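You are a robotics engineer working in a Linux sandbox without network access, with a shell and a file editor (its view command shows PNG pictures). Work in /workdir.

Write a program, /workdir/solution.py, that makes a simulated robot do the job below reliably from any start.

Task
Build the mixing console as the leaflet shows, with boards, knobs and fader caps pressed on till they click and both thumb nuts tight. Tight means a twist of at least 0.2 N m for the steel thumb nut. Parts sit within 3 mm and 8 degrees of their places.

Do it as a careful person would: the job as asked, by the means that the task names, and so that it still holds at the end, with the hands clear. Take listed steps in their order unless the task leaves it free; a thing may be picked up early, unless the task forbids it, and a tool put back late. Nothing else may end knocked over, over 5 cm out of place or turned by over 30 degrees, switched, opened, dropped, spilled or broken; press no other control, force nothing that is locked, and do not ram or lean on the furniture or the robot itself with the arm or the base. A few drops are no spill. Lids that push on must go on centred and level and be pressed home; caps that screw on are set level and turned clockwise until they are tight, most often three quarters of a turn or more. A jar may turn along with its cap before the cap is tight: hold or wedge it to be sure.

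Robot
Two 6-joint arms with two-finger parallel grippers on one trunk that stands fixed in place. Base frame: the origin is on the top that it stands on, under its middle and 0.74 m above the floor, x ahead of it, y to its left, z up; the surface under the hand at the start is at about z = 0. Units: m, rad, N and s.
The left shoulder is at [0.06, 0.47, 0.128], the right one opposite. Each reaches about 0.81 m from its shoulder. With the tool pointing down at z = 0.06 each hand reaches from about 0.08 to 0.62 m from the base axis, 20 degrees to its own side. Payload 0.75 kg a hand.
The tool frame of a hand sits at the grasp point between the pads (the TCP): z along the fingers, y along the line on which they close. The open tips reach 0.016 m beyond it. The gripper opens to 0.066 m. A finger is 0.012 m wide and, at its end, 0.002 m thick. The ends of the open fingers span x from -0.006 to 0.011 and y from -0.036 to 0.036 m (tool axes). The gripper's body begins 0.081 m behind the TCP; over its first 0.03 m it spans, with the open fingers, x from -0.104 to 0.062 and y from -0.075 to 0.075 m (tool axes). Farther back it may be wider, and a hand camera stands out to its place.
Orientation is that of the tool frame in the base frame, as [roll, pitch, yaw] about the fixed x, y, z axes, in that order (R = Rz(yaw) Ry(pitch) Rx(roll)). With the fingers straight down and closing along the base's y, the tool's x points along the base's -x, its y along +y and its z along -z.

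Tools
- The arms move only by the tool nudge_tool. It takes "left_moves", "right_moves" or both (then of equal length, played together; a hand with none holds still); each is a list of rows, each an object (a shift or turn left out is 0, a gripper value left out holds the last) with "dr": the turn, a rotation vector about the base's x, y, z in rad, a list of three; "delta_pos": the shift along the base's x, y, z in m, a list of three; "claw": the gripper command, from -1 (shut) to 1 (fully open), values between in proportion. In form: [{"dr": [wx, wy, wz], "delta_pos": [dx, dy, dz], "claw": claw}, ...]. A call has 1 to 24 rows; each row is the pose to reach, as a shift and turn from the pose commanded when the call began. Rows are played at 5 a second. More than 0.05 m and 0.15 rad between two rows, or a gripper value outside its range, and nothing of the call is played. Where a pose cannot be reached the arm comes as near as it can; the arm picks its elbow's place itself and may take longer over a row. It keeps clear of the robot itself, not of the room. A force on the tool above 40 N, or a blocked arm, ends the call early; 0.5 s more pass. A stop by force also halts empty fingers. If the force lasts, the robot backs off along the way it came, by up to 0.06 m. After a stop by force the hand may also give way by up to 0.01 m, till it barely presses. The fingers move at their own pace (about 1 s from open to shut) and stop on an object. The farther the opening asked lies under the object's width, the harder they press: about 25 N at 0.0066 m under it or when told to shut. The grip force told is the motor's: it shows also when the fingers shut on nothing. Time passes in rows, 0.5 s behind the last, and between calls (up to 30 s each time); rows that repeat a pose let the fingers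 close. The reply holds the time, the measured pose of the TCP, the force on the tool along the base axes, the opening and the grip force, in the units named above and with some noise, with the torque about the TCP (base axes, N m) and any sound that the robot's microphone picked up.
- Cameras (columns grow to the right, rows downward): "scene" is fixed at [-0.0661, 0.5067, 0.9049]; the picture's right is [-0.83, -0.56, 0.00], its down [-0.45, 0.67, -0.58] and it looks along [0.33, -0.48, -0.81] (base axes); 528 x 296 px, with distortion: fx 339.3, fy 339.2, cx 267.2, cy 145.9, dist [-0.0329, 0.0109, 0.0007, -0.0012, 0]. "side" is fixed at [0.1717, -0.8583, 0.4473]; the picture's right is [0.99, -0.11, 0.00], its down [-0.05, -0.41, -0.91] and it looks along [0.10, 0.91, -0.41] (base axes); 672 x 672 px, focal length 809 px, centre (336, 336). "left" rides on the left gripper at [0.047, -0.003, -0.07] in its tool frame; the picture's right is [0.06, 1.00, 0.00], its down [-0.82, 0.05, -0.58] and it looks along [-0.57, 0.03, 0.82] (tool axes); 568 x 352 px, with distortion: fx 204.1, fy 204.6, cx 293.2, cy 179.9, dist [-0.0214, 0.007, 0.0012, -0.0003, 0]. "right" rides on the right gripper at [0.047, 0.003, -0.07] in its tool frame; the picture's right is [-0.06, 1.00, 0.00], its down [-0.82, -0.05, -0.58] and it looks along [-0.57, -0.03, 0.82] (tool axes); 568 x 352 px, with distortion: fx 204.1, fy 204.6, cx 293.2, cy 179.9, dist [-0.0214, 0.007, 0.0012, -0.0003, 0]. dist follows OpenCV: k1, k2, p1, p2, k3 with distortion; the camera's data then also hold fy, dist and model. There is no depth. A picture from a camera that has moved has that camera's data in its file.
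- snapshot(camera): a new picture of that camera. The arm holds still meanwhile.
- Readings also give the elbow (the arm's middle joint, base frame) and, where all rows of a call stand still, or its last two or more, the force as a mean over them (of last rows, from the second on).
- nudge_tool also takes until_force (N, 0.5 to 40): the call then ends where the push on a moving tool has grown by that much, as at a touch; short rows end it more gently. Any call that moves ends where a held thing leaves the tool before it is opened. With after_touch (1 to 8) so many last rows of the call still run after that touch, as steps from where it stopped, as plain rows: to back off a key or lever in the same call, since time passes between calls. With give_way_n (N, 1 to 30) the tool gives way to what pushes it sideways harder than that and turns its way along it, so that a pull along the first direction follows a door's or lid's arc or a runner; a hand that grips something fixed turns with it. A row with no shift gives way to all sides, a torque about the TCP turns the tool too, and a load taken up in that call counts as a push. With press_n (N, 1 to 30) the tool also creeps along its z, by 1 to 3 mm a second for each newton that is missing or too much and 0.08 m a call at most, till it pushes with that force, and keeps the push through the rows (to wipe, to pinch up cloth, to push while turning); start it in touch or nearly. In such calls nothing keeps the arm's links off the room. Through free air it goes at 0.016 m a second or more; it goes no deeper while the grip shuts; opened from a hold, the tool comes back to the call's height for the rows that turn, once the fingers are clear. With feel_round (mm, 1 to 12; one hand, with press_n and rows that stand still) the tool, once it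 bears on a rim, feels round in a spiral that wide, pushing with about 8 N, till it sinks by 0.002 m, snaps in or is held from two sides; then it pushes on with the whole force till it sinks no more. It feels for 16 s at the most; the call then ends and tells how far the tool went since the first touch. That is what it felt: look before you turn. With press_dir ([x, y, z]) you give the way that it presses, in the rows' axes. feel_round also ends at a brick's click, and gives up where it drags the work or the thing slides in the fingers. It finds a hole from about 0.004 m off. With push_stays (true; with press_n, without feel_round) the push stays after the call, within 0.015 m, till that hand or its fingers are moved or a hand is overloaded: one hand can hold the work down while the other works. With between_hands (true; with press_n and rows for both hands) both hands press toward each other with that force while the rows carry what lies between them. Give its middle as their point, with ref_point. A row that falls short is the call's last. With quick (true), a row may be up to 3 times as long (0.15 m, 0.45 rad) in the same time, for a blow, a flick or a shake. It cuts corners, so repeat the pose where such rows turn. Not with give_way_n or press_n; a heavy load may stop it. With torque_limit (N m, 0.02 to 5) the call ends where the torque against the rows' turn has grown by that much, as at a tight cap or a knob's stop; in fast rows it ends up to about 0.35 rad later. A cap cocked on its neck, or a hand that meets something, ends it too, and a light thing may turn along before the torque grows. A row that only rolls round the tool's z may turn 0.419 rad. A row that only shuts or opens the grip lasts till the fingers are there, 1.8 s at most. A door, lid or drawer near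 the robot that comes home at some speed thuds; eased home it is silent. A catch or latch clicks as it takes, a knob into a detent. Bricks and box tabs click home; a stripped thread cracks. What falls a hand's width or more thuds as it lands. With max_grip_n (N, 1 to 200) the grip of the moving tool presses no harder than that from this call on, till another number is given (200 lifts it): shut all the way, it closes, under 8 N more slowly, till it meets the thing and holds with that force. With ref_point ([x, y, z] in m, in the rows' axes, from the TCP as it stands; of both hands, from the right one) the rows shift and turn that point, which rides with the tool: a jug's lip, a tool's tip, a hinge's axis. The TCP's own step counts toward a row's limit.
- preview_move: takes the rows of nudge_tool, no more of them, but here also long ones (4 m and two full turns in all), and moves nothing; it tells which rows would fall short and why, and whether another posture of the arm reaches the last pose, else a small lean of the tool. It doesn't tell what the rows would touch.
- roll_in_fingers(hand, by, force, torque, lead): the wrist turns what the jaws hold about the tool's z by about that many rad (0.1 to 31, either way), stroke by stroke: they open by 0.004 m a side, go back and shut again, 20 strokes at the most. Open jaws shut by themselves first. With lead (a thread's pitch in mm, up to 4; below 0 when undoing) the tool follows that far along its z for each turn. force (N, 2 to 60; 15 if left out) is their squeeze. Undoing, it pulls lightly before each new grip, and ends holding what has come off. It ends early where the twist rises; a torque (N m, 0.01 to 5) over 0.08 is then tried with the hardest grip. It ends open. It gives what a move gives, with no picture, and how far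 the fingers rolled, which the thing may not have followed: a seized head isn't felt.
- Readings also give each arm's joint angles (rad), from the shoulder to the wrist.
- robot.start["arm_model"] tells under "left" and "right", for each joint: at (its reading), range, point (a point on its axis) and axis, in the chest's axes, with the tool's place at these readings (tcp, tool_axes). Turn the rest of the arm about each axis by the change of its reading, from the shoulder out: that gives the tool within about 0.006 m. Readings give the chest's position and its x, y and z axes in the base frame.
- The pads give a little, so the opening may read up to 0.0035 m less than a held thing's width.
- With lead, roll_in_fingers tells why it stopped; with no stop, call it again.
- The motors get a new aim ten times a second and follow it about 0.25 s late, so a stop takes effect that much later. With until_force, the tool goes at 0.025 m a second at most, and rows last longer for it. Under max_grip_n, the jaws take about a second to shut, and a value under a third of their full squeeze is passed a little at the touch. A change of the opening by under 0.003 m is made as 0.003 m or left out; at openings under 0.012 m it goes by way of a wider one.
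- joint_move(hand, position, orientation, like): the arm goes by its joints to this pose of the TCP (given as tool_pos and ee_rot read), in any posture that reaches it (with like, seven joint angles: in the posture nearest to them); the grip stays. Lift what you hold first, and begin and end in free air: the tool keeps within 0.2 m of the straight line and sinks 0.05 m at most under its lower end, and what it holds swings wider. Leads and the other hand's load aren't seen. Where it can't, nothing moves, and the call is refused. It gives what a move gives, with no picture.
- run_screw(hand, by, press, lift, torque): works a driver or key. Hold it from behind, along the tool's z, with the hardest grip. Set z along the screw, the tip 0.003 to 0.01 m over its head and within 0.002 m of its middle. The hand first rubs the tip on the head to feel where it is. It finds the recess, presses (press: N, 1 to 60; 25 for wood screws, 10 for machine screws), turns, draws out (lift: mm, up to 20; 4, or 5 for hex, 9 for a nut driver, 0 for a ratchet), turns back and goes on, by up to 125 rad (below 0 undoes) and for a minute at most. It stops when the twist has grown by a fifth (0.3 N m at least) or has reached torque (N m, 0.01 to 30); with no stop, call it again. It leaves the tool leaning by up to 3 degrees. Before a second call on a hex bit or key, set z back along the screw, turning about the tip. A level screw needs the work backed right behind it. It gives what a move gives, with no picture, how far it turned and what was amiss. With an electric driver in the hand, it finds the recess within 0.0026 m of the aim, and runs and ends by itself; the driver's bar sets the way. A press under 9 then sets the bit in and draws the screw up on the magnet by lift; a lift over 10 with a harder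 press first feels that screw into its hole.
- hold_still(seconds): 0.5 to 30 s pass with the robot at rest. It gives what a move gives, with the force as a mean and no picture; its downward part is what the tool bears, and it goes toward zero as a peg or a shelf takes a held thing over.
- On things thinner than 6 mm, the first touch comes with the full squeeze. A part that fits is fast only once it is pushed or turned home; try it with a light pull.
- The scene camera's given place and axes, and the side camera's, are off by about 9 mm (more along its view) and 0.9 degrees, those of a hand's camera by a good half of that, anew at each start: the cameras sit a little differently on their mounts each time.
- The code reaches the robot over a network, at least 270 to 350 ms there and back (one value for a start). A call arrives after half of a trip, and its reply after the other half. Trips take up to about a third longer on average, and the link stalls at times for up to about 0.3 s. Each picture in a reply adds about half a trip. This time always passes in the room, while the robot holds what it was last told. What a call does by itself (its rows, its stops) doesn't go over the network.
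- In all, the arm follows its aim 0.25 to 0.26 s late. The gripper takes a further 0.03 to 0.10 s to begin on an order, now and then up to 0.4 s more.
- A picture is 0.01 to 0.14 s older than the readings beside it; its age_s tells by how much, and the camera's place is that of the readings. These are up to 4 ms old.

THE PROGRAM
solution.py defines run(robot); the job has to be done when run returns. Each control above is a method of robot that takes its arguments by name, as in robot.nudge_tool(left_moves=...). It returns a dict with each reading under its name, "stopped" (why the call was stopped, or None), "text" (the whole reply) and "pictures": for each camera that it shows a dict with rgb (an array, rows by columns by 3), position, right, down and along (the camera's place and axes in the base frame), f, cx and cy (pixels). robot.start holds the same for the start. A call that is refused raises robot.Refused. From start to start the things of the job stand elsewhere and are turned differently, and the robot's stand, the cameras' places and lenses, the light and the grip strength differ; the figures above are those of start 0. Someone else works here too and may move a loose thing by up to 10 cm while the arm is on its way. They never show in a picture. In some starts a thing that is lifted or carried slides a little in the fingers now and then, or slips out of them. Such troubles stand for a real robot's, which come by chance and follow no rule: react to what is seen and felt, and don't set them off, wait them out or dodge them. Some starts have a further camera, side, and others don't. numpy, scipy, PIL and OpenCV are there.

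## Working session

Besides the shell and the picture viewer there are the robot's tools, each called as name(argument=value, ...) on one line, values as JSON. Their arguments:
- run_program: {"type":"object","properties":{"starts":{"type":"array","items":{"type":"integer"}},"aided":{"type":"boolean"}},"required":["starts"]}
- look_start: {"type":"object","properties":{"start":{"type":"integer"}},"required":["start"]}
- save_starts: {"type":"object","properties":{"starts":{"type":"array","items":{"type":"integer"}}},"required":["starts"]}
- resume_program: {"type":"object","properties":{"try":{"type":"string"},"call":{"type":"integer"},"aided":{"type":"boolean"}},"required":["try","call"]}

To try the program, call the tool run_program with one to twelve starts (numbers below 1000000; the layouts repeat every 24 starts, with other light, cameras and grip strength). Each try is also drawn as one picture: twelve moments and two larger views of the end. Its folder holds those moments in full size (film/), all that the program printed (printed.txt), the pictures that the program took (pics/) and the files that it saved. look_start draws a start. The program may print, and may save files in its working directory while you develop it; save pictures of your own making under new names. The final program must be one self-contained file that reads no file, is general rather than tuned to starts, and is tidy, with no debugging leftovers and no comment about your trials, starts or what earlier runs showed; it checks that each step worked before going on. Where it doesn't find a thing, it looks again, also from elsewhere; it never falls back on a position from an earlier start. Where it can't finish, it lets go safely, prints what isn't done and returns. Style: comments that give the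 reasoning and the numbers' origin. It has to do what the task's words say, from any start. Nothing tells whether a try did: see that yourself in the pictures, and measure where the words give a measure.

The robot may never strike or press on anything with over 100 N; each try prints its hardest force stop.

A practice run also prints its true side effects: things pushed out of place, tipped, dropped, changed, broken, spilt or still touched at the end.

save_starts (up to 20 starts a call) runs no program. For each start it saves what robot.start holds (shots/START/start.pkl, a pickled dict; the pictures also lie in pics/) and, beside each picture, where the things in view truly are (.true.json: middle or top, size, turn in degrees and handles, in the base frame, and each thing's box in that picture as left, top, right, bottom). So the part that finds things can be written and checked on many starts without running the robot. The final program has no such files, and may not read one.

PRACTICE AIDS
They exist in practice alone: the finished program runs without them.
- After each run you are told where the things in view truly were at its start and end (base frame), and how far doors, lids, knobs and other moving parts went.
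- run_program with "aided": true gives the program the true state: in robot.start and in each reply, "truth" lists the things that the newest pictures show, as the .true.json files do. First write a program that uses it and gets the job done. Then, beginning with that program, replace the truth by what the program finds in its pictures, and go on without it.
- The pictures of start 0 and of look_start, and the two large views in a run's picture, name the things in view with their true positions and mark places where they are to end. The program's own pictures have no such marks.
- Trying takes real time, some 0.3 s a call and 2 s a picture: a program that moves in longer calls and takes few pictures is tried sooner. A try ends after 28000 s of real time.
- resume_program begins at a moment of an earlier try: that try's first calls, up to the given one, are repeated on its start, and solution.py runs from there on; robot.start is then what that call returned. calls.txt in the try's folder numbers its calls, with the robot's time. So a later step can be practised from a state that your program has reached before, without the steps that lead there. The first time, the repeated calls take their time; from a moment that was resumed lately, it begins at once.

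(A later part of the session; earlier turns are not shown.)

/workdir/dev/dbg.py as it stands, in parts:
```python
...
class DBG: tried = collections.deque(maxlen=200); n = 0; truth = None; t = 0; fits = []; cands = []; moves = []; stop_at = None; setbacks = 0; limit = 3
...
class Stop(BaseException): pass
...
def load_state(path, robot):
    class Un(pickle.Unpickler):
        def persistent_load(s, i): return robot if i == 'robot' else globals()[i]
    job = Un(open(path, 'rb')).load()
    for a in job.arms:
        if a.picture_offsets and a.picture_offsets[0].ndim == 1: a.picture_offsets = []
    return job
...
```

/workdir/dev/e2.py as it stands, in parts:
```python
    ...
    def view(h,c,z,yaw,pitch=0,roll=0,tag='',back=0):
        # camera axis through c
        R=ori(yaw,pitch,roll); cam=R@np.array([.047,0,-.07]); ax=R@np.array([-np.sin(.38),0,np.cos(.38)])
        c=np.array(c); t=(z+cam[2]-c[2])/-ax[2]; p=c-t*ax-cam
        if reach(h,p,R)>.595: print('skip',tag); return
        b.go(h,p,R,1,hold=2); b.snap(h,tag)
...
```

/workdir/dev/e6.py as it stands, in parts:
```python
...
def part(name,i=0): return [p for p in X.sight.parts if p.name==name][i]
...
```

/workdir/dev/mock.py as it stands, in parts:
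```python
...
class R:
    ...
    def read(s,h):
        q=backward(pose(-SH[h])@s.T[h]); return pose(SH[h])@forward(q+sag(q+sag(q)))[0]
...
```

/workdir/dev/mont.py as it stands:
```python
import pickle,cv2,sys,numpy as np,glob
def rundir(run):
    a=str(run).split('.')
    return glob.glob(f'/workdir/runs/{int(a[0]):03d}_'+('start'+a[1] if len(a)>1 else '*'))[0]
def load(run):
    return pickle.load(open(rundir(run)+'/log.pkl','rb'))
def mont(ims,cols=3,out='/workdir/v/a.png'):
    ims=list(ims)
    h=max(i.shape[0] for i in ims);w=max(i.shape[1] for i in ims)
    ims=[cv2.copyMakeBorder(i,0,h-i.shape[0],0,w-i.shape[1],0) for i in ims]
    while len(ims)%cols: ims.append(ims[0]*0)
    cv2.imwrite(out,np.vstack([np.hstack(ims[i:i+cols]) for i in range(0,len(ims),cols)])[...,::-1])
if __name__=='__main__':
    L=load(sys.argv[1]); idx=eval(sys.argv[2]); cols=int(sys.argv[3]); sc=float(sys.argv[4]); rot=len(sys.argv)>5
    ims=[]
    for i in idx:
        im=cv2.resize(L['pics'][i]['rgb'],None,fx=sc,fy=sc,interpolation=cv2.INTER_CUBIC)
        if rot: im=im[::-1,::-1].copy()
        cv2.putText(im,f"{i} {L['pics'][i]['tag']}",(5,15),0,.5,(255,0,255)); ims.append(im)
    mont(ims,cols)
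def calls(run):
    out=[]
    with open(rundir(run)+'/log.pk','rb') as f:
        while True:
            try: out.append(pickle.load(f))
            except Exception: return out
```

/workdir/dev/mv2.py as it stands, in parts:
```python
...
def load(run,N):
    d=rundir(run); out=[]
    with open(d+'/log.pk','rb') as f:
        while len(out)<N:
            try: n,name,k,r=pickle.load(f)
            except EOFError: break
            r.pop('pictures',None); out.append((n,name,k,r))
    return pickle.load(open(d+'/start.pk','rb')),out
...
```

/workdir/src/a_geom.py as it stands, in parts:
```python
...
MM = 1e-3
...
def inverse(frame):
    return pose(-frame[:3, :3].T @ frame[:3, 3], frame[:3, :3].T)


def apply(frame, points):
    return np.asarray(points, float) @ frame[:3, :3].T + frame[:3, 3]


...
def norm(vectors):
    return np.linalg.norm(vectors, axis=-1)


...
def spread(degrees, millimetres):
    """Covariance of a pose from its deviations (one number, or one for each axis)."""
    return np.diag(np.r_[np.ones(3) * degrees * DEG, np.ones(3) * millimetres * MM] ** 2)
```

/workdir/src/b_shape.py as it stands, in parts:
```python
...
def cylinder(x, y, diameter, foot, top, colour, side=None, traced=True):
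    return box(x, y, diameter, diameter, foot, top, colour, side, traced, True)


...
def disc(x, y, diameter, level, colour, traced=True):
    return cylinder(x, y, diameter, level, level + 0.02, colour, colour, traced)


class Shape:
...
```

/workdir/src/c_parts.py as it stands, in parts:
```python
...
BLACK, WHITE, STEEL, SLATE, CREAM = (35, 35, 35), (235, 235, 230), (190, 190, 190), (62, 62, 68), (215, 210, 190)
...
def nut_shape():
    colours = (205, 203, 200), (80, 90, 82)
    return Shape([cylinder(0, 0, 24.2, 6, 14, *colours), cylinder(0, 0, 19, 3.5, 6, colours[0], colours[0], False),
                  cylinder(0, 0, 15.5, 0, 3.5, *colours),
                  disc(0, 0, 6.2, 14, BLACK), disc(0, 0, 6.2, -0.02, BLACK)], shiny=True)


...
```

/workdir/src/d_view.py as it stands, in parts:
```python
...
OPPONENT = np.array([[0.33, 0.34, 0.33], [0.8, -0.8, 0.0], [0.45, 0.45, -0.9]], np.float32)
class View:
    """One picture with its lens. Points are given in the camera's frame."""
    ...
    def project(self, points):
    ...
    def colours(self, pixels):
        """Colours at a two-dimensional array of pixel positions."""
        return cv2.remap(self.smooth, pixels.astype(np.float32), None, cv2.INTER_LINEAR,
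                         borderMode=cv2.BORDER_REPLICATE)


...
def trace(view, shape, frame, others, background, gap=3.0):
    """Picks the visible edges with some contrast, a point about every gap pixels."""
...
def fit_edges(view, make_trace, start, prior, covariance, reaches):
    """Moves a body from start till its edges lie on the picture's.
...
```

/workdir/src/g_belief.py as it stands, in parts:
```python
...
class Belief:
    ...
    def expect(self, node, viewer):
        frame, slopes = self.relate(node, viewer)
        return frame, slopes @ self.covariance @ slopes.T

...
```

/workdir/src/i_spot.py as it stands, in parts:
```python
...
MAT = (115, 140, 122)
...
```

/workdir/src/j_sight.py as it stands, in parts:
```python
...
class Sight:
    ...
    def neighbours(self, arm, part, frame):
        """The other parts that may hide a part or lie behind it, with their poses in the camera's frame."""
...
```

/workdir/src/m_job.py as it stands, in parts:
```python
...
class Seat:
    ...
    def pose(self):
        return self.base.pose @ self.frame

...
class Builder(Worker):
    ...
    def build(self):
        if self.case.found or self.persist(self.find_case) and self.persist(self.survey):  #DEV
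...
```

```bash
cd /workdir/dev; ls; cat ov.py; diff ../old/src_ctx8/c_parts.py ../src/c_parts.py
```

```text
ba0.py
ba1.py
base0.py
cache
crop.py
dbg.py
det0.py
det1.py
det2.py
det3.py
det4.py
dv.py
e1.py
e2.py
e3.py
e4.py
e5.py
e6.py
e7.py
e8.py
ed.py
err1.py
err2.pkl
err2.py
err20.pkl
err3.pkl
err7.pkl
fe.py
fing0.py
fing1.py
fr2.py
fr3.py
fr4.py
fr5.py
fric0.py
fric1.py
fv.py
kin0.py
lib.py
mock.py
mock0.py
mont.py
mv1.py
mv2.py
mv3.py
mv4.py
mv5.py
mv6.py
obs.pkl
ov.py
ovc.py
pl.py
plot.py
pmodels.py
pp.json
q.py
rect0.py
st.py
sv.py
svall
t.py
x1.py
x2.py
x3.py
xd.py
xe.py
# overlays: python3 dev/ov.py cols scale run:idx,...
from mont import *
ims=[]; sc=float(sys.argv[2])
for a in sys.argv[3:]:
    run,idx=a.split(':')
    for i in idx.split(','):
        im=cv2.imread(f'{rundir(run)}/ov/{i}.jpg')
        if im is None: print('no',i); continue
        im=cv2.resize(im[:560,:,::-1],None,fx=sc,fy=sc,interpolation=cv2.INTER_AREA); cv2.putText(im,f'{run}:{i}',(5,15),0,.5,(255,0,255)); ims.append(im)
mont(ims,int(sys.argv[1]))
12c12
< BLACK, WHITE, STEEL, SLATE = (35, 35, 35), (235, 235, 230), (190, 190, 190), (62, 62, 68)
---
> BLACK, WHITE, STEEL, SLATE, CREAM = (35, 35, 35), (235, 235, 230), (190, 190, 190), (62, 62, 68), (215, 210, 190)
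14c14
< PIN_TOP, LEVER_TOP, SHAFT_TOP, STUD_TOP = 21, 30, 32, 48
---
> PIN_TOP, PLATE_TOP, LEVER_TOP, SHAFT_TOP, STUD_TOP = 21, 30, 30, 32, 48
41c41
<     solids = [box(0, 0, 240.2, 165.2, 0, 2, (215, 210, 190)), patch(0, METER_Y, 41.9, 23.9, 2, hole)]
---
>     solids = [box(0, 0, 240.2, 165.2, 0, 2, CREAM), patch(0, METER_Y, 41.9, 23.9, 2, hole)]
79,80c79,82
<     return Shape([cylinder(0, 0, 24.2, 4, 14, (205, 203, 200), (80, 90, 82)),
<                   cylinder(0, 0, 16, 0, 4, STEEL, (50, 60, 50), False), disc(0, 0, 6.2, 14, BLACK)], shiny=True)
---
>     colours = (205, 203, 200), (80, 90, 82)
>     return Shape([cylinder(0, 0, 24.2, 6, 14, *colours), cylinder(0, 0, 19, 3.5, 6, colours[0], colours[0], False),
>                   cylinder(0, 0, 15.5, 0, 3.5, *colours),
>                   disc(0, 0, 6.2, 14, BLACK), disc(0, 0, 6.2, -0.02, BLACK)], shiny=True)
```

```bash
cd /workdir; cat > /tmp/res.py <<'E'
import re,glob,sys,numpy as np
np.set_printoptions(precision=1,suppress=True,linewidth=200)
for kind in ('nut','knob','cap','meter','board'):
  for run in ('024','030','036'):
    R=[];Z=[]
    for d in sorted(glob.glob(f'runs/{run}_*')):
        L=open(d+'/notes.txt').read().split('\n'); r=[];z=[];k=0
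        for i,l in enumerate(L):
            if 'CHECK shut' in l: k=0
            if f'inhand {kind}' in l:
                k+=1
                g=re.findall(r'\[([-0-9. ]+)\]',l)
                if k==1: r.append(np.array(g[1].split(),float))
                if k==3:
                    g=re.findall(r'\[([-0-9. ]+)\]',L[i+1])
                    if len(g)>1 and abs(float(g[1].split()[0]))<8: z.append(float(g[1].split()[2]))
        if r: R.append(np.mean(r,0)[2]); Z.append(np.mean(z))
    print(kind,run,'res z',np.array(R),'%.2f'%np.mean(R),' true-est z',np.array(Z),'%.2f'%np.nanmean(Z))
E
python3 /tmp/res.py 2>/dev/null; cd dev; cat ovc.py; cat lib.py | head -40
```

```text
nut 024 res z [-0.7 -1.   0.  -0.1 -0.5 -0.7 -0.5 -0.2] -0.47  true-est z [-0.4 -0.7 -0.6 -0.6  0.1 -0.2  0.2  0.1] -0.24
nut 030 res z [ 0.6  0.  -0.5 -0.6 -0.5 -0.5 -1.4 -0.7 -1.1 -0.5 -0.2 -0.4] -0.48  true-est z [ 0.3  0.5  0.  -0.4  0.5  0.7  0.1  0.  -0.5 -0.3  0.1 -0.5] 0.02
nut 036 res z [-2.3  0.6 -2.8 -0.6 -1.1 -0.6 -0.2 -0.8 -0.9 -0.8  0.   0.1] -0.79  true-est z [-1.1  0.7 -0.5  0.3 -0.9 -0.2 -0.1 -0.2 -0.7 -0.2  0.6 -0.2] -0.20
knob 024 res z [ 0.3  0.1 -0.2  0.1  0.1  0.2  0.2  0. ] 0.09  true-est z [-5.5 -5.3 -5.2 -0.1 -5.6 -6.8 -6.1 -5. ] -4.95
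knob 030 res z [ 0.   0.4  0.2  0.1  0.5  0.4 -0.2  0.1 -0.1  0.1 -0. ] 0.14  true-est z [-5.1 -5.3 -5.2 -7.7 -4.6 -6.1 -5.7 -5.5 -5.7 -5.4  0. ] -5.11
knob 036 res z [ 0.5  0.1  0.1 -0.1  0.3  0.1  0.  -0.   0.1 -0.   0.5  0.3] 0.16  true-est z [-5.5 -5.6 -5.4 -5.2 -5.4 -5.4 -5.8 -5.8 -5.7 -5.4 -6.4 -5.9] -5.63
cap 024 res z [1.1 1.  0.7 0.9 1.3 1.6 0.6 0.6] 0.98  true-est z [0.7 0.2 0.7 0.2 0.7 0.7 0.1 0.5] 0.47
cap 030 res z [1.2 1.1 1.1 1.1 1.1 1.1 0.9 0.7 0.8 0.7 0.6] 0.94  true-est z [0.8 0.3 0.8 0.6 0.5 0.5 0.8 0.4 0.4 0.7 0.2] 0.55
cap 036 res z [ 1.   1.1  1.3  0.6 -2.   1.   0.7  1.2  0.6  1.1  1.3  1.2] 0.76  true-est z [0.2 0.4 0.3 0.2 0.7 0.5 0.3 0.3 0.3 0.7 0.8 0.6] 0.45
meter 024 res z [0.4 0.8 0.8 2.2 0.3 0.4 1.  0.6] 0.81  true-est z [1.2 1.3 1.  1.4 0.6 0.9 0.7 1.2] 1.04
meter 030 res z [ 0.   0.8 -0.1  0.7  0.8  0.7  0.5  0.3  0.7  0.7  0.5  0.5] 0.50  true-est z [1.4 0.7 0.7 1.1 0.7 0.5 0.6 0.4 1.2 0.8 0.2 0.2] 0.71
meter 036 res z [0.4 0.3 0.8 0.3 0.8 1.1 1.  1.3 0.6 0.4 1.1 1.1] 0.77  true-est z [0.8 1.2 0.4 0.7 0.4 0.6 1.4 0.4 0.2 1.  0.8 0.8] 0.73
board 024 res z [ 0.  -0.1 -0.1 -0.2  0.  -0.1 -0.  -0.1] -0.08  true-est z [0.4 0.3 0.3 0.1 0.3 0.4 0.2 0.3] 0.28
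board 030 res z [-0.2  0.   0.   0.   0.  -0.1 -0.  -0.  -0.   0.2  1.   0.1] 0.08  true-est z [ 0.3  0.4  0.3  0.3  0.4  0.4  0.2  0.3  0.6  0.1  0.1 -0.1] 0.28
board 036 res z [ 0.1 -0.   0.  -0.1  0.3  0.   0.1 -0.1 -0.   0.1  0.2  0. ] 0.04  true-est z [0.3 0.4 0.4 0.4 0.1 0.1 0.4 0.4 0.5 0.5 0.2 0.1] 0.30
# cropped overlays round the fingers: python3 dev/ovc.py cols run:idx,...
from mont import *
ims=[]
for a in sys.argv[2:]:
    run,idx=a.split(':')
    for i in idx.split(','):
        im=cv2.imread(f'{rundir(run)}/ov/{i}.jpg')
        if im is None: print('no',i); continue
        im=im[140:460,400:780,::-1].copy(); cv2.putText(im,f'{run}:{i}',(5,15),0,.5,(255,0,255)); ims.append(im)
mont(ims,int(sys.argv[1]))
import os
os.environ["OMP_NUM_THREADS"]=os.environ["OPENBLAS_NUM_THREADS"]="1"
import sys,glob,os,pickle
sys.path.insert(0,'/workdir/dev')
from mont import *
for f in sorted(glob.glob('/workdir/src/[a-y]_*.py')): exec(compile(open(f).read(),f,'exec'))
exec(compile(open('/workdir/dev/dbg.py').read(),'/workdir/dev/dbg.py','exec'))
np.set_printoptions(precision=3,suppress=True,linewidth=200)
from scipy.optimize import least_squares
def campose(p):
    R=np.array([p['right'],p['down'],p['along']]).T; u,_,v=np.linalg.svd(R); return pose(p['position'],u@v)
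def toolpose(r,h): return pose(r[h+'_tool_pos'],Rotation.from_euler('xyz',r[h+'_ee_rot']).as_matrix())
SH={'left':np.array([.06,.47,.128]),'right':np.array([.06,-.47,.128])}
U=np.r_[[1/DEG]*3,[1e3]*3]
```

```bash
cd /workdir/dev; cat mont.py; cat > ovn.py <<'E'
# zoomed overlays round the fingers: python3 dev/ovn.py cols run:idx,...
from mont import *
ims=[]
for a in sys.argv[2:]:
    run,idx=a.split(':')
    for i in idx.split(','):
        im=cv2.imread(f'{rundir(run)}/ov/{i}.jpg')
        if im is None: print('no',i); continue
        im=cv2.resize(im[200:440,460:720,::-1].copy(),None,fx=1.6,fy=1.6,interpolation=cv2.INTER_CUBIC); cv2.putText(im,f'{run}:{i}',(5,15),0,.5,(255,0,255)); ims.append(im)
mont(ims,int(sys.argv[1]))
E
python3 ovn.py 3 36.91:252,257,416,421 36.100:524,529
```

```text
import pickle,cv2,sys,numpy as np,glob
def rundir(run):
    a=str(run).split('.')
    return glob.glob(f'/workdir/runs/{int(a[0]):03d}_'+('start'+a[1] if len(a)>1 else '*'))[0]
def load(run):
    return pickle.load(open(rundir(run)+'/log.pkl','rb'))
def mont(ims,cols=3,out='/workdir/v/a.png'):
    ims=list(ims)
    h=max(i.shape[0] for i in ims);w=max(i.shape[1] for i in ims)
    ims=[cv2.copyMakeBorder(i,0,h-i.shape[0],0,w-i.shape[1],0) for i in ims]
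    while len(ims)%cols: ims.append(ims[0]*0)
    cv2.imwrite(out,np.vstack([np.hstack(ims[i:i+cols]) for i in range(0,len(ims),cols)])[...,::-1])
if __name__=='__main__':
    L=load(sys.argv[1]); idx=eval(sys.argv[2]); cols=int(sys.argv[3]); sc=float(sys.argv[4]); rot=len(sys.argv)>5
    ims=[]
    for i in idx:
        im=cv2.resize(L['pics'][i]['rgb'],None,fx=sc,fy=sc,interpolation=cv2.INTER_CUBIC)
        if rot: im=im[::-1,::-1].copy()
        cv2.putText(im,f"{i} {L['pics'][i]['tag']}",(5,15),0,.5,(255,0,255)); ims.append(im)
    mont(ims,cols)
def calls(run):
    out=[]
    with open(rundir(run)+'/log.pk','rb') as f:
        while True:
            try: out.append(pickle.load(f))
            except Exception: return out
```

View /workdir/v/a.png

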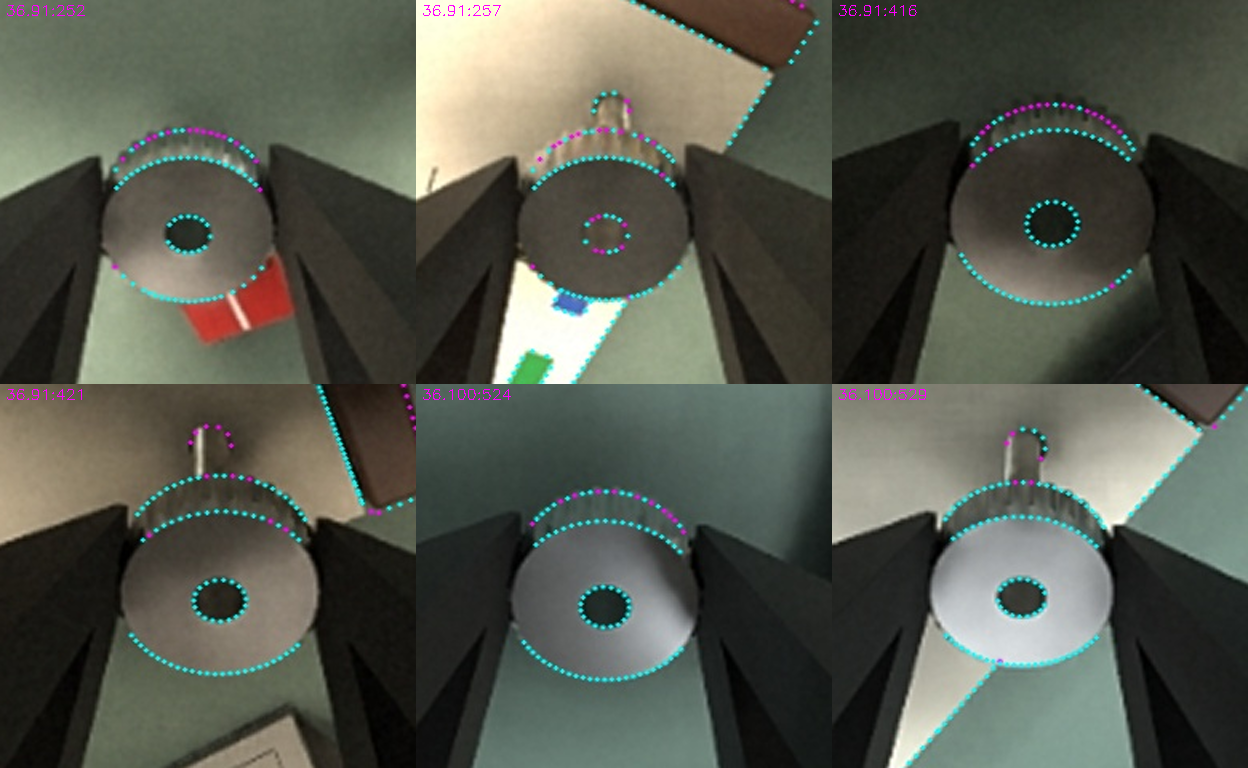

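```bash
cd /workdir/dev; cat fe.py; cat ed.py; grep 036_start91 ../states.txt | cut -c1-200 | head -40; du -sh ../runs; df -h . | tail -1
```

```text
# evaluates find on saved views
from fv import *
np.set_printoptions(precision=1)
for run,n,job,arm,view,part,t in views(sys.argv[1:]):
    if part.found: continue
    DBG.tried=[]; DBG.cands=[]; t0=time.time(); view.tints=tint_picture(view); job.sight.track(arm,view,job.case); cam=arm.camera.pose; job.sight.find(arm,view,part); best={0:0,90:0,180:0}; fp=0
    vis=t and view.shows(view.project(apply(inverse(cam),t['centre'])))
    for p,f,fr in DBG.tried:
        w=cam@f.frame
        if t and norm((w[:3,3]-t['centre'])[:2])<.025: k=int(round(tilt_of(w)/DEG/90))*90; best[k]=max(best[k],f.share)
        else: fp=max(fp,f.share)
    if vis or part.found: print(f"{n} h{cam[2,3]*100:.0f}", t and f"z{t['centre'][2]*1e3:.0f} t{t['tilt']}", *[f'{v*100:.0f}' for v in best.values()], f'fp{fp*100:.0f}', f'=>{tilt_of(part.pose)/DEG:.0f}' if part.found else '-',end=' | ',flush=True)
def sub(f,a,b,n=1):
    f='/workdir/'+f; s=open(f).read(); assert a in s,(f,a); open(f,'w').write(s.replace(a,b,n))
def between(f,a,z,b):
    f='/workdir/'+f; s=open(f).read(); i=s.index(a); j=s.index(z,i) if z else len(s); open(f,'w').write(s[:i]+b+s[j:])
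[75.7, null, "/workdir/runs/036_start91", 35, "meter"]
[127.0, null, "/workdir/runs/036_start91", 64, "red board"]
[225.7, null, "/workdir/runs/036_start91", 115, "yellow board"]
[288.3, null, "/workdir/runs/036_start91", 148, "green board"]
[337.0, null, "/workdir/runs/036_start91", 175, "blue board"]
[390.8, null, "/workdir/runs/036_start91", 205, "faceplate"]
[453.3, null, "/workdir/runs/036_start91", 241, "front thumb nut"]
[556.9, null, "/workdir/runs/036_start91", 302, "nut on"]
[563.0, null, "/workdir/runs/036_start91", 306, "tighten"]
[706.5, null, "/workdir/runs/036_start91", 381, "rear thumb nut"]
[917.3, null, "/workdir/runs/036_start91", 501, "setback"]
[1073.4, null, "/workdir/runs/036_start91", 593, "nut on"]
[1079.5, null, "/workdir/runs/036_start91", 597, "tighten"]
[1221.5, null, "/workdir/runs/036_start91", 667, "red board's knob"]
[1328.1, null, "/workdir/runs/036_start91", 727, "yellow board's knob"]
[1405.2, null, "/workdir/runs/036_start91", 770, "green board's knob"]
[1465.7, null, "/workdir/runs/036_start91", 804, "blue board's knob"]
[1518.1, null, "/workdir/runs/036_start91", 833, "red fader cap"]
[1578.9, null, "/workdir/runs/036_start91", 866, "yellow fader cap"]
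[1641.1, null, "/workdir/runs/036_start91", 899, "green fader cap"]
[1696.0, null, "/workdir/runs/036_start91", 930, "blue fader cap"]
14G	../runs
/dev/vda        252G   16G   66G  20% /
```

```bash
cd /workdir/dev; cat > rp.py <<'E'
# replays logged replies through the program; caches the fits of small parts
from lib import *
class Replay:
    class Refused(Exception): pass
    def __init__(s,run,n):
        s.L=[c for c in calls(run) if c[0]>n]; s.i=0; s.start=pickle.load(open(rundir(run)+'/start.pk','rb'))
    def __getattr__(s,name):
        def f(**k):
            if s.i>=len(s.L) or s.L[s.i][1]!=name: raise Stop()
            n,_,kk,r=s.L[s.i]; s.i+=1; DBG.n=n
            if r.get('truth'): DBG.truth=r['truth']
            return r
        return f
def states(run): return [s for s in map(json.loads,open('/workdir/states.txt')) if s[2]==rundir(run)]
def note(*a): pass
def show(*a): DBG.fits=[]; DBG.cands=[]
def save_state(*a): pass
import lib
lib.note=note; lib.show=show; lib.save_state=save_state
if __name__=='__main__':
  for run in sys.argv[1:]:
    n=[s[3] for s in states(run) if s[4]=='front thumb nut'][0]
    job=load_state(f'{rundir(run)}/st/{n}.pk',Replay(run,n)); out=[]
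    track=job.sight.track
    def spy(arm,view,part):
        if part.kind in('nut','knob','cap') and norm(part.place-arm.camera.pose[:3,3])<.14:
            frame,cov=job.sight.belief.expect(part,arm.camera)
            out.append(dict(run=run,n=DBG.n,kind=part.kind,colour=part.colour,state='held' if part is arm.held else 'lying' if part.parent is None else 'seated',pic=job.link.robot.L[job.link.robot.i-1][3]['pictures'][arm.hand],open=np.packbits(view.open),
               frame=frame,cov=cov,cam=arm.camera.pose,mount=arm.camera.frame,others=[(o.shape.solids,o.shape.shiny,f) for o,f in job.sight.neighbours(arm,part,frame)],truth=DBG.truth,case=job.case.pose,opening=arm.opening))
        return track(arm,view,part)
    job.sight.track=spy
    try: job.build()
    except Stop: print('stopped',DBG.n)
    pickle.dump(out,open(f'cache/small_{run}.pk','wb')); print(run,len(out),DBG.n,flush=True)
E
(python3 rp.py 36.88 36.89 36.90 36.91 36.92 36.93 > /tmp/r1.txt 2>&1 & python3 rp.py 36.94 36.96 36.97 36.98 36.99 36.100 > /tmp/r2.txt 2>&1; wait); cat /tmp/r1.txt /tmp/r2.txt | cut -c1-100
```

```text
The console is built.
36.88 78 756
Setback: the nut isn't under the hand.
Setback: the right arm stopped: stopped in row 6 (right hand): the held thing left the tool; the com
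Setback: the right arm stopped: stopped in row 5 (right hand): the held thing left the tool; the com
The console is built.
36.89 77 766
The console is built.
36.90 70 707
Setback: the nut doesn't go in.
The console is built.
36.91 112 963
The console is built.
36.92 81 767
The console is built.
36.93 74 774
The console is built.
36.94 79 773
The console is built.
36.96 79 790
The console is built.
36.97 74 718
The console is built.
36.98 74 737
The console is built.
36.99 73 715
Setback: the nut isn't in its place.
Setback: the fingers didn't get the nut.
Setback: the nut isn't under the hand.
Setback: the nut isn't under the hand.
Setback: the nut isn't under the hand.
Setback: the nut can't be set upright.
Not done: rear thumb nut.
36.100 81 1140
```

```bash
cd /workdir/dev; cat > n1.py <<'E'
from lib import *
def data(kind,state,runs=None):
    for f in sorted(glob.glob('cache/small_*.pk')):
        for d in pickle.load(open(f,'rb')):
            if d['kind']==kind and d['state']==state and (not runs or d['run'] in runs):
                v=View(d['pic']); v.open=np.unpackbits(d['open']).reshape(v.open.shape); d['view']=v; yield d
if __name__=='__main__':
    ims=[]; seen=collections.Counter()
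    for d in data('nut','seated'):
        seen[d['run']]+=1
        if seen[d['run']]==5:
            c=d['view'].project(apply(d['frame'],[0,0,.009])).astype(int)
            ims.append(cv2.resize(d['view'].rgb[c[1]-35:c[1]+35,c[0]-38:c[0]+38],None,fx=5,fy=5,interpolation=cv2.INTER_CUBIC))
    mont(ims,4)
E
python3 n1.py
```

```text
(no output)
```

View /workdir/v/a.png

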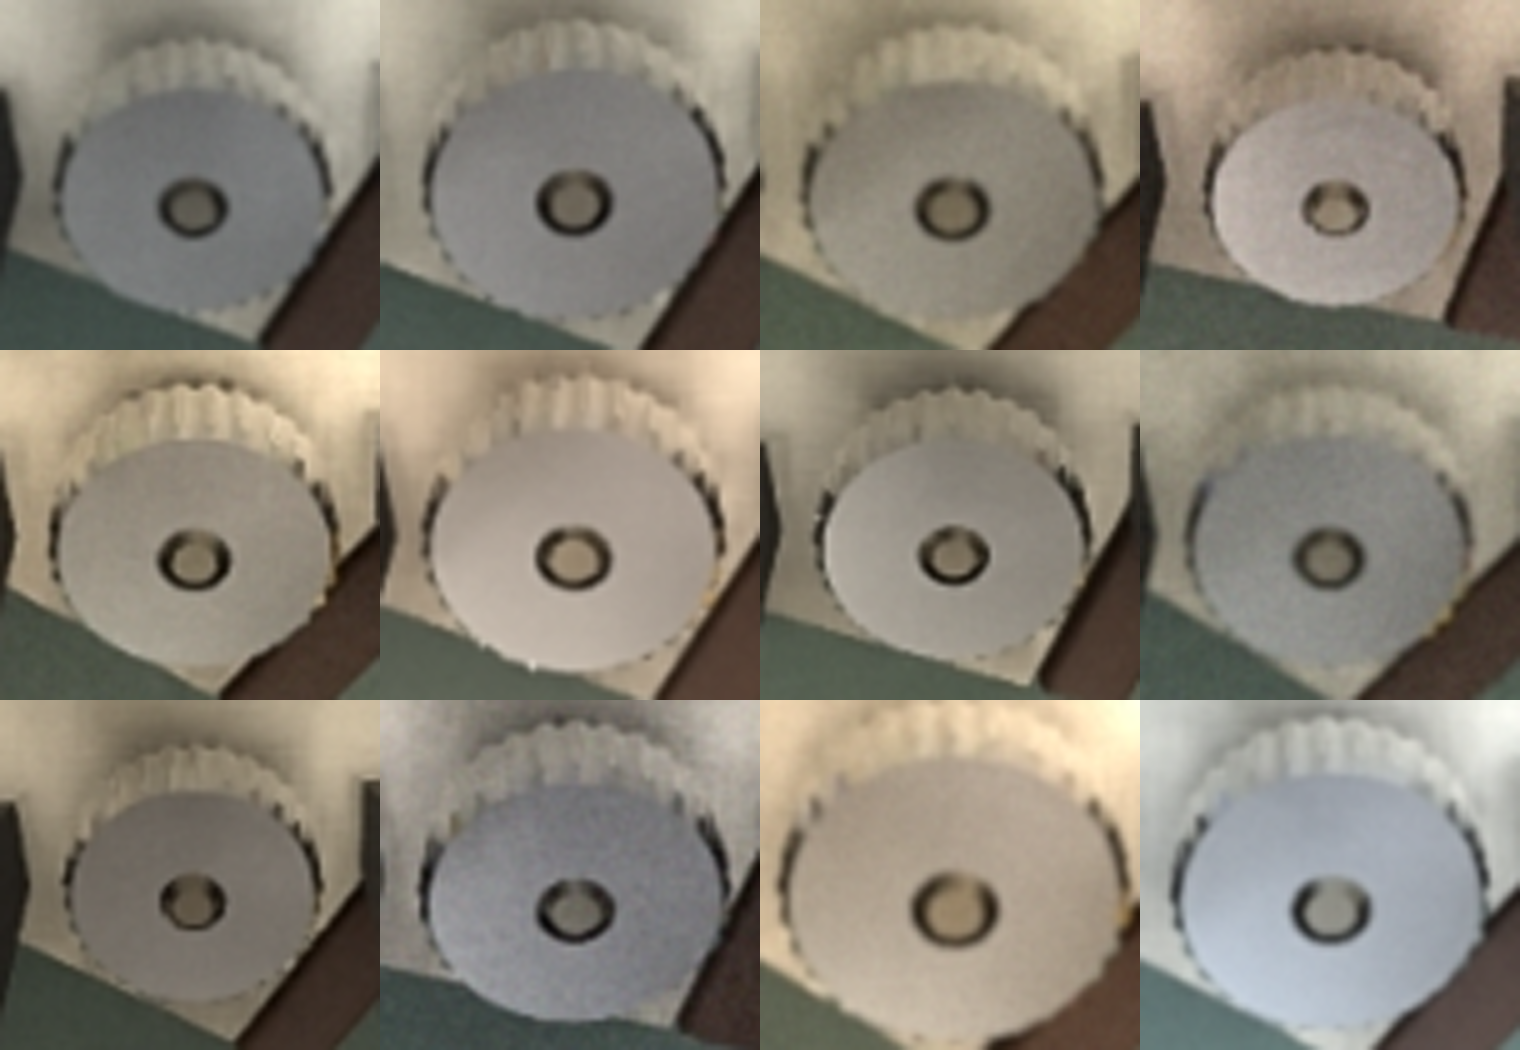

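```bash
cd /workdir/dev; cat > n2.py <<'E'
from n1 import *
np.set_printoptions(precision=2)
col=(205,203,200),(80,90,82)
top=Shape([disc(0,0,24,13.98,col[0]),disc(0,0,6.2,14,BLACK)],shiny=True)
def refit(d,shape,cov,frame=None,others=False):
    v=d['view']; frame=d['frame'] if frame is None else frame
    B=[(Shape(s,sh),f) for s,sh,f in d['others']] if others else []
    mk=lambda g: trace(v,shape,g,B,MAT)
    return fit_edges(v,mk,frame,frame,cov,(3,2,2))
if __name__=='__main__':
  for state in ('seated','lying'):
    P=[];Q=[];H=[];Z=[]
    for d in data('nut',state):
        if d['run']=='36.100' and d['n']>590: continue
        f=refit(d,top,spread(0.01,1.5)); v=d['view']
        if f.share<.7: continue
        eye=inverse(f.frame)[:3,3]; a0=np.arctan2(eye[1],eye[0])
        zs=np.arange(0,12,.25); an=a0+np.linspace(-.6,.6,30)
        pts=np.stack(np.broadcast_arrays(12.6*np.cos(an)[None],12.6*np.sin(an)[None],zs[:,None]),-1)*MM
        c=v.colours(v.project(apply(f.frame,pts))).mean(1)@OPPONENT.T; g=norm(np.gradient(c,axis=0)); P.append(zs[g[:40].argmax()])
        rs=np.arange(1.5,5,.05); an=np.linspace(0,6.28,40)
        pts=np.stack(np.broadcast_arrays(rs[:,None]*np.cos(an),rs[:,None]*np.sin(an),14),-1)*MM
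        c=v.colours(v.project(apply(f.frame,pts))).mean((1,2)); H.append(2*rs[np.gradient(c).argmax()])
        w=d['cam']@f.frame; T=[t for t in d['truth'] if 'nut' in t['name']]; t=min(T,key=lambda t:norm(t['centre']-w[:3,3]))
        Z.append((w[2,3]+.007-t['centre'][2])*1e3); Q.append(np.degrees(np.arctan2(norm(eye[:2]),eye[2])))
    print(state,len(P),'low',np.percentile(P,[10,25,50,75,90]),'hole',np.percentile(H,[25,50,75]),'est-true z',np.percentile(Z,[10,25,50,75,90]),'angle',np.percentile(Q,[10,50,90]))
E
python3 n2.py
```

```text
Traceback (most recent call last):
  File "/workdir/dev/n2.py", line 4, in <module>
    top=Shape([disc(0,0,24,13.98,col[0]),disc(0,0,6.2,14,BLACK)],shiny=True)
  File "/workdir/src/b_shape.py", line 46, in __init__
    self.skin = np.vstack(skin)
                ~~~~~~~~~^^^^^^
ValueError: need at least one array to concatenate
```

```bash
cd /workdir/dev; sed -i 's/top=Shape(\[disc(0,0,24,13.98,col\[0\]),/top=Shape([cylinder(0,0,5,0,3,BLACK,BLACK,False),disc(0,0,24,13.98,col[0]),/' n2.py; python3 n2.py
```

```text
seated 250 low [4.75 5.   5.   5.25 5.5 ] hole [6.4 6.6 6.8] est-true z [0.36 0.75 1.16 1.47 1.75] angle [24.58 27.48 29.76]
lying 30 low [5.25 5.75 9.75 9.75 9.75] hole [5.83 6.1  6.3 ] est-true z [1.31 1.57 1.88 2.21 2.59] angle [19.77 22.75 36.92]
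```

```bash
cd /workdir/dev; cat > n3.py <<'E'
from n2 import *
def model(D,Dr,lo,hi=13.3,hole=6.2):
    return Shape([cylinder(0,0,D,lo+.5,14,*col),cylinder(0,0,Dr,lo,hi,*col),cylinder(0,0,15.5,0,3.5,*col),disc(0,0,hole,14,BLACK)],shiny=True)
def plain(D,lo): return Shape([cylinder(0,0,D,lo,14,*col),cylinder(0,0,15.5,0,3.5,*col),disc(0,0,6.2,14,BLACK)],shiny=True)
S={s:[d for d in data('nut',s) if not(d['run']=='36.100' and d['n']>540)] for s in ('seated','lying','held')}
S['seated']=S['seated'][::4]
cnt=collections.Counter(); H=[]
for d in S['held']:
    cnt[d['run']]+=1
    if cnt[d['run']]<14 or d['run']=='36.91' and 415<d['n']<440: H.append(d)
S['held']=[d for d in H if (d['cam']@d['frame'])[2,3]>.04]; S['held0']=[d for d in H if (d['cam']@d['frame'])[2,3]<.034]
def ev(name,sh):
    print(name,end=': ')
    for s,L in S.items():
        R=[]
        for d in L:
            f=refit(d,sh,spread(6,4),others=False)
            if f.share<.6: continue
            w=d['cam']@f.frame; T=[t for t in d['truth'] if 'nut' in t['name']]; t=min(T,key=lambda t:norm(t['centre']-w[:3,3]))
            away=(w[:3,3]-d['cam'][:3,3])*[1,1,0]; away/=norm(away)
            if t['tilt']>2: continue
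            R.append([np.degrees(w[:3,2]@away),(apply(w,[0,0,.007])[2]-t['centre'][2])*1e3,f.share])
        R=np.array(R); print(f"{s} {len(R)} tilt {np.median(R[:,0]):.1f}±{R[:,0].std():.1f} z {np.median(R[:,1]):.1f}±{R[:,1].std():.1f} sh {R[:,2].mean():.2f} |",end=' ')
    print(flush=True)
if __name__=='__main__':
    ev('new',nut_shape()); ev('old',plain(24.2,4)); ev('24.6,4.5',plain(24.6,4.5)); ev('24.6,5.2',plain(24.6,5.2)); ev('rib',model(24,25.4,5.3)); ev('rib2',model(24.3,25.6,5.5,12.5)); ev('top',top)
E
python3 n3.py
```

```text
new: seated 63 tilt 4.2±1.9 z 4.1±1.5 sh 0.82 | lying 30 tilt -0.4±3.2 z 2.3±1.1 sh 0.88 | held 68 tilt 2.6±1.9 z 3.7±1.8 sh 0.89 | held0 32 tilt 3.1±4.3 z 3.6±2.5 sh 0.90 | 
old: seated 63 tilt 0.8±1.0 z 1.2±0.8 sh 0.84 | lying 30 tilt -1.2±2.4 z 1.4±0.9 sh 0.88 | held 68 tilt 0.2±1.6 z 1.3±0.9 sh 0.90 | held0 32 tilt 1.2±2.0 z 1.2±1.0 sh 0.91 | 
24.6,4.5: seated 63 tilt 1.9±1.0 z 1.2±1.0 sh 0.82 | lying 30 tilt -0.6±3.1 z 0.0±1.0 sh 0.87 | held 68 tilt 1.1±1.6 z 0.8±0.7 sh 0.90 | held0 32 tilt 1.9±2.4 z 0.8±1.1 sh 0.92 | 
24.6,5.2: seated 63 tilt 3.3±1.1 z 2.2±1.1 sh 0.81 | lying 30 tilt -0.2±2.6 z 0.6±1.1 sh 0.87 | held 68 tilt 2.2±1.6 z 1.8±0.8 sh 0.90 | held0 32 tilt 3.0±2.4 z 1.6±1.2 sh 0.92 | 
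rib: seated 63 tilt 0.2±2.4 z 1.6±1.2 sh 0.85 | lying 30 tilt -1.1±2.3 z -1.0±1.4 sh 0.88 | held 68 tilt -0.5±1.9 z 0.8±0.9 sh 0.91 | held0 32 tilt -0.3±0.7 z 0.8±1.1 sh 0.94 | 
rib2: seated 63 tilt -0.6±2.5 z 1.4±1.3 sh 0.85 | lying 30 tilt -1.1±1.8 z -0.8±1.5 sh 0.86 | held 68 tilt -0.4±1.7 z 0.7±0.7 sh 0.90 | held0 32 tilt 0.1±1.0 z 0.7±0.7 sh 0.92 | 
top: seated 63 tilt -1.0±1.7 z 1.0±1.1 sh 0.88 | lying 30 tilt -1.0±1.4 z 2.5±0.9 sh 0.95 | held 68 tilt 0.2±1.3 z 1.6±0.7 sh 0.94 | held0 32 tilt 0.1±0.7 z 0.9±0.6 sh 0.96 | 
```

```bash
cd /workdir/dev; cat > n4.py <<'E'
from n3 import *
ev('24.5,4',plain(24.5,4)); ev('r3',model(24.5,25.6,5.5,12.5)); ev('r4',model(24.5,25.2,5,12.5,6.4)); ev('r5',model(24.4,25.8,5.8,13,6.4)); ev('r6',model(24.5,25.8,5.6,11,6.4))
E
python3 n4.py; cat fv.py; ls cache | head -30
```

```text
24.5,4: seated 63 tilt 1.0±1.0 z 0.6±0.8 sh 0.84 | lying 30 tilt -1.0±2.7 z 0.3±1.0 sh 0.88 | held 68 tilt 0.4±1.6 z 0.6±0.8 sh 0.90 | held0 32 tilt 1.4±2.0 z 0.4±0.9 sh 0.91 | 
r3: seated 63 tilt -0.3±2.2 z 1.3±1.4 sh 0.83 | lying 30 tilt -1.2±2.5 z -1.0±1.4 sh 0.85 | held 68 tilt 0.2±1.7 z 0.5±0.7 sh 0.90 | held0 32 tilt 0.5±1.0 z 0.5±0.7 sh 0.91 | 
r4: seated 63 tilt 1.0±2.0 z 1.2±1.3 sh 0.80 | lying 30 tilt -1.0±2.0 z -0.3±1.0 sh 0.85 | held 68 tilt 0.6±1.5 z 0.6±0.7 sh 0.88 | held0 32 tilt 0.8±2.0 z 0.6±0.9 sh 0.91 | 
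r5: seated 63 tilt 0.1±1.8 z 1.1±1.4 sh 0.86 | lying 30 tilt -1.1±1.8 z -1.6±1.8 sh 0.89 | held 68 tilt 0.0±1.4 z 0.7±0.8 sh 0.91 | held0 32 tilt 0.5±0.8 z 0.6±0.7 sh 0.94 | 
r6: seated 63 tilt 0.7±1.1 z 0.7±0.8 sh 0.85 | lying 30 tilt -0.8±1.7 z -0.5±1.1 sh 0.87 | held 68 tilt 0.7±1.6 z 0.5±0.7 sh 0.90 | held0 32 tilt 1.2±2.3 z 0.3±0.8 sh 0.92 | 
# replay saved fallen-part views: python3 fv.py [-i] run.start[:n,n] ...
from lib import *
def views(args):
    for a in args:
        run,_,ns=a.partition(':'); d=rundir(run)+'/sv/'
        for n in ([int(x) for x in ns.split(',')] if ns else sorted(int(f[:-3]) for f in os.listdir(d))):
            job=load_state(f'{d}{n}.pk',None); arm,view,truth=job.dev_view; part=[p for p in job.parts if p.fallen][0]
            if part.kind=='nut': part.shape=nut_shape(); part.pattern=pattern_of(part.shape,part.period)
            others=[p.place for p in job.parts if p.kind==part.kind and p is not part and p.found]
            T=[t for t in truth if (kind_of(t['name']) or [0])==(part.kind,part.colour) and all(norm((t['centre']-o)[:2])>.015 for o in others)]
            yield run,n,job,arm,view,part,(T[0] if T else None)
if __name__=='__main__':
    ims=[]
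    for run,n,job,arm,view,part,t in views(sys.argv[1:]):
        if not t or part.found: continue
        p=apply(inverse(arm.camera.pose),np.add(t['centre'],[.005,-.004,0])); c=view.project(p)
        if not view.shows(c) or (arm.camera.pose[2,3]>.2 and ':' not in sys.argv[1]): continue
        im=cv2.resize(cv2.getRectSubPix(view.rgb,(62,62),tuple(c)),None,fx=3,fy=3,interpolation=cv2.INTER_CUBIC); cv2.putText(im,f'{n} {t["tilt"]}',(5,15),0,.5,(255,0,255)); ims.append(im)
    mont(ims[:24],6)
small_36.100.pk
small_36.88.pk
small_36.89.pk
small_36.90.pk
small_36.91.pk
small_36.92.pk
small_36.93.pk
small_36.94.pk
small_36.96.pk
small_36.97.pk
small_36.98.pk
small_36.99.pk
sv_15.5.pk
sv_17.2.pk
sv_17.23.pk
sv_17.7.pk
sv_17.9.pk
```

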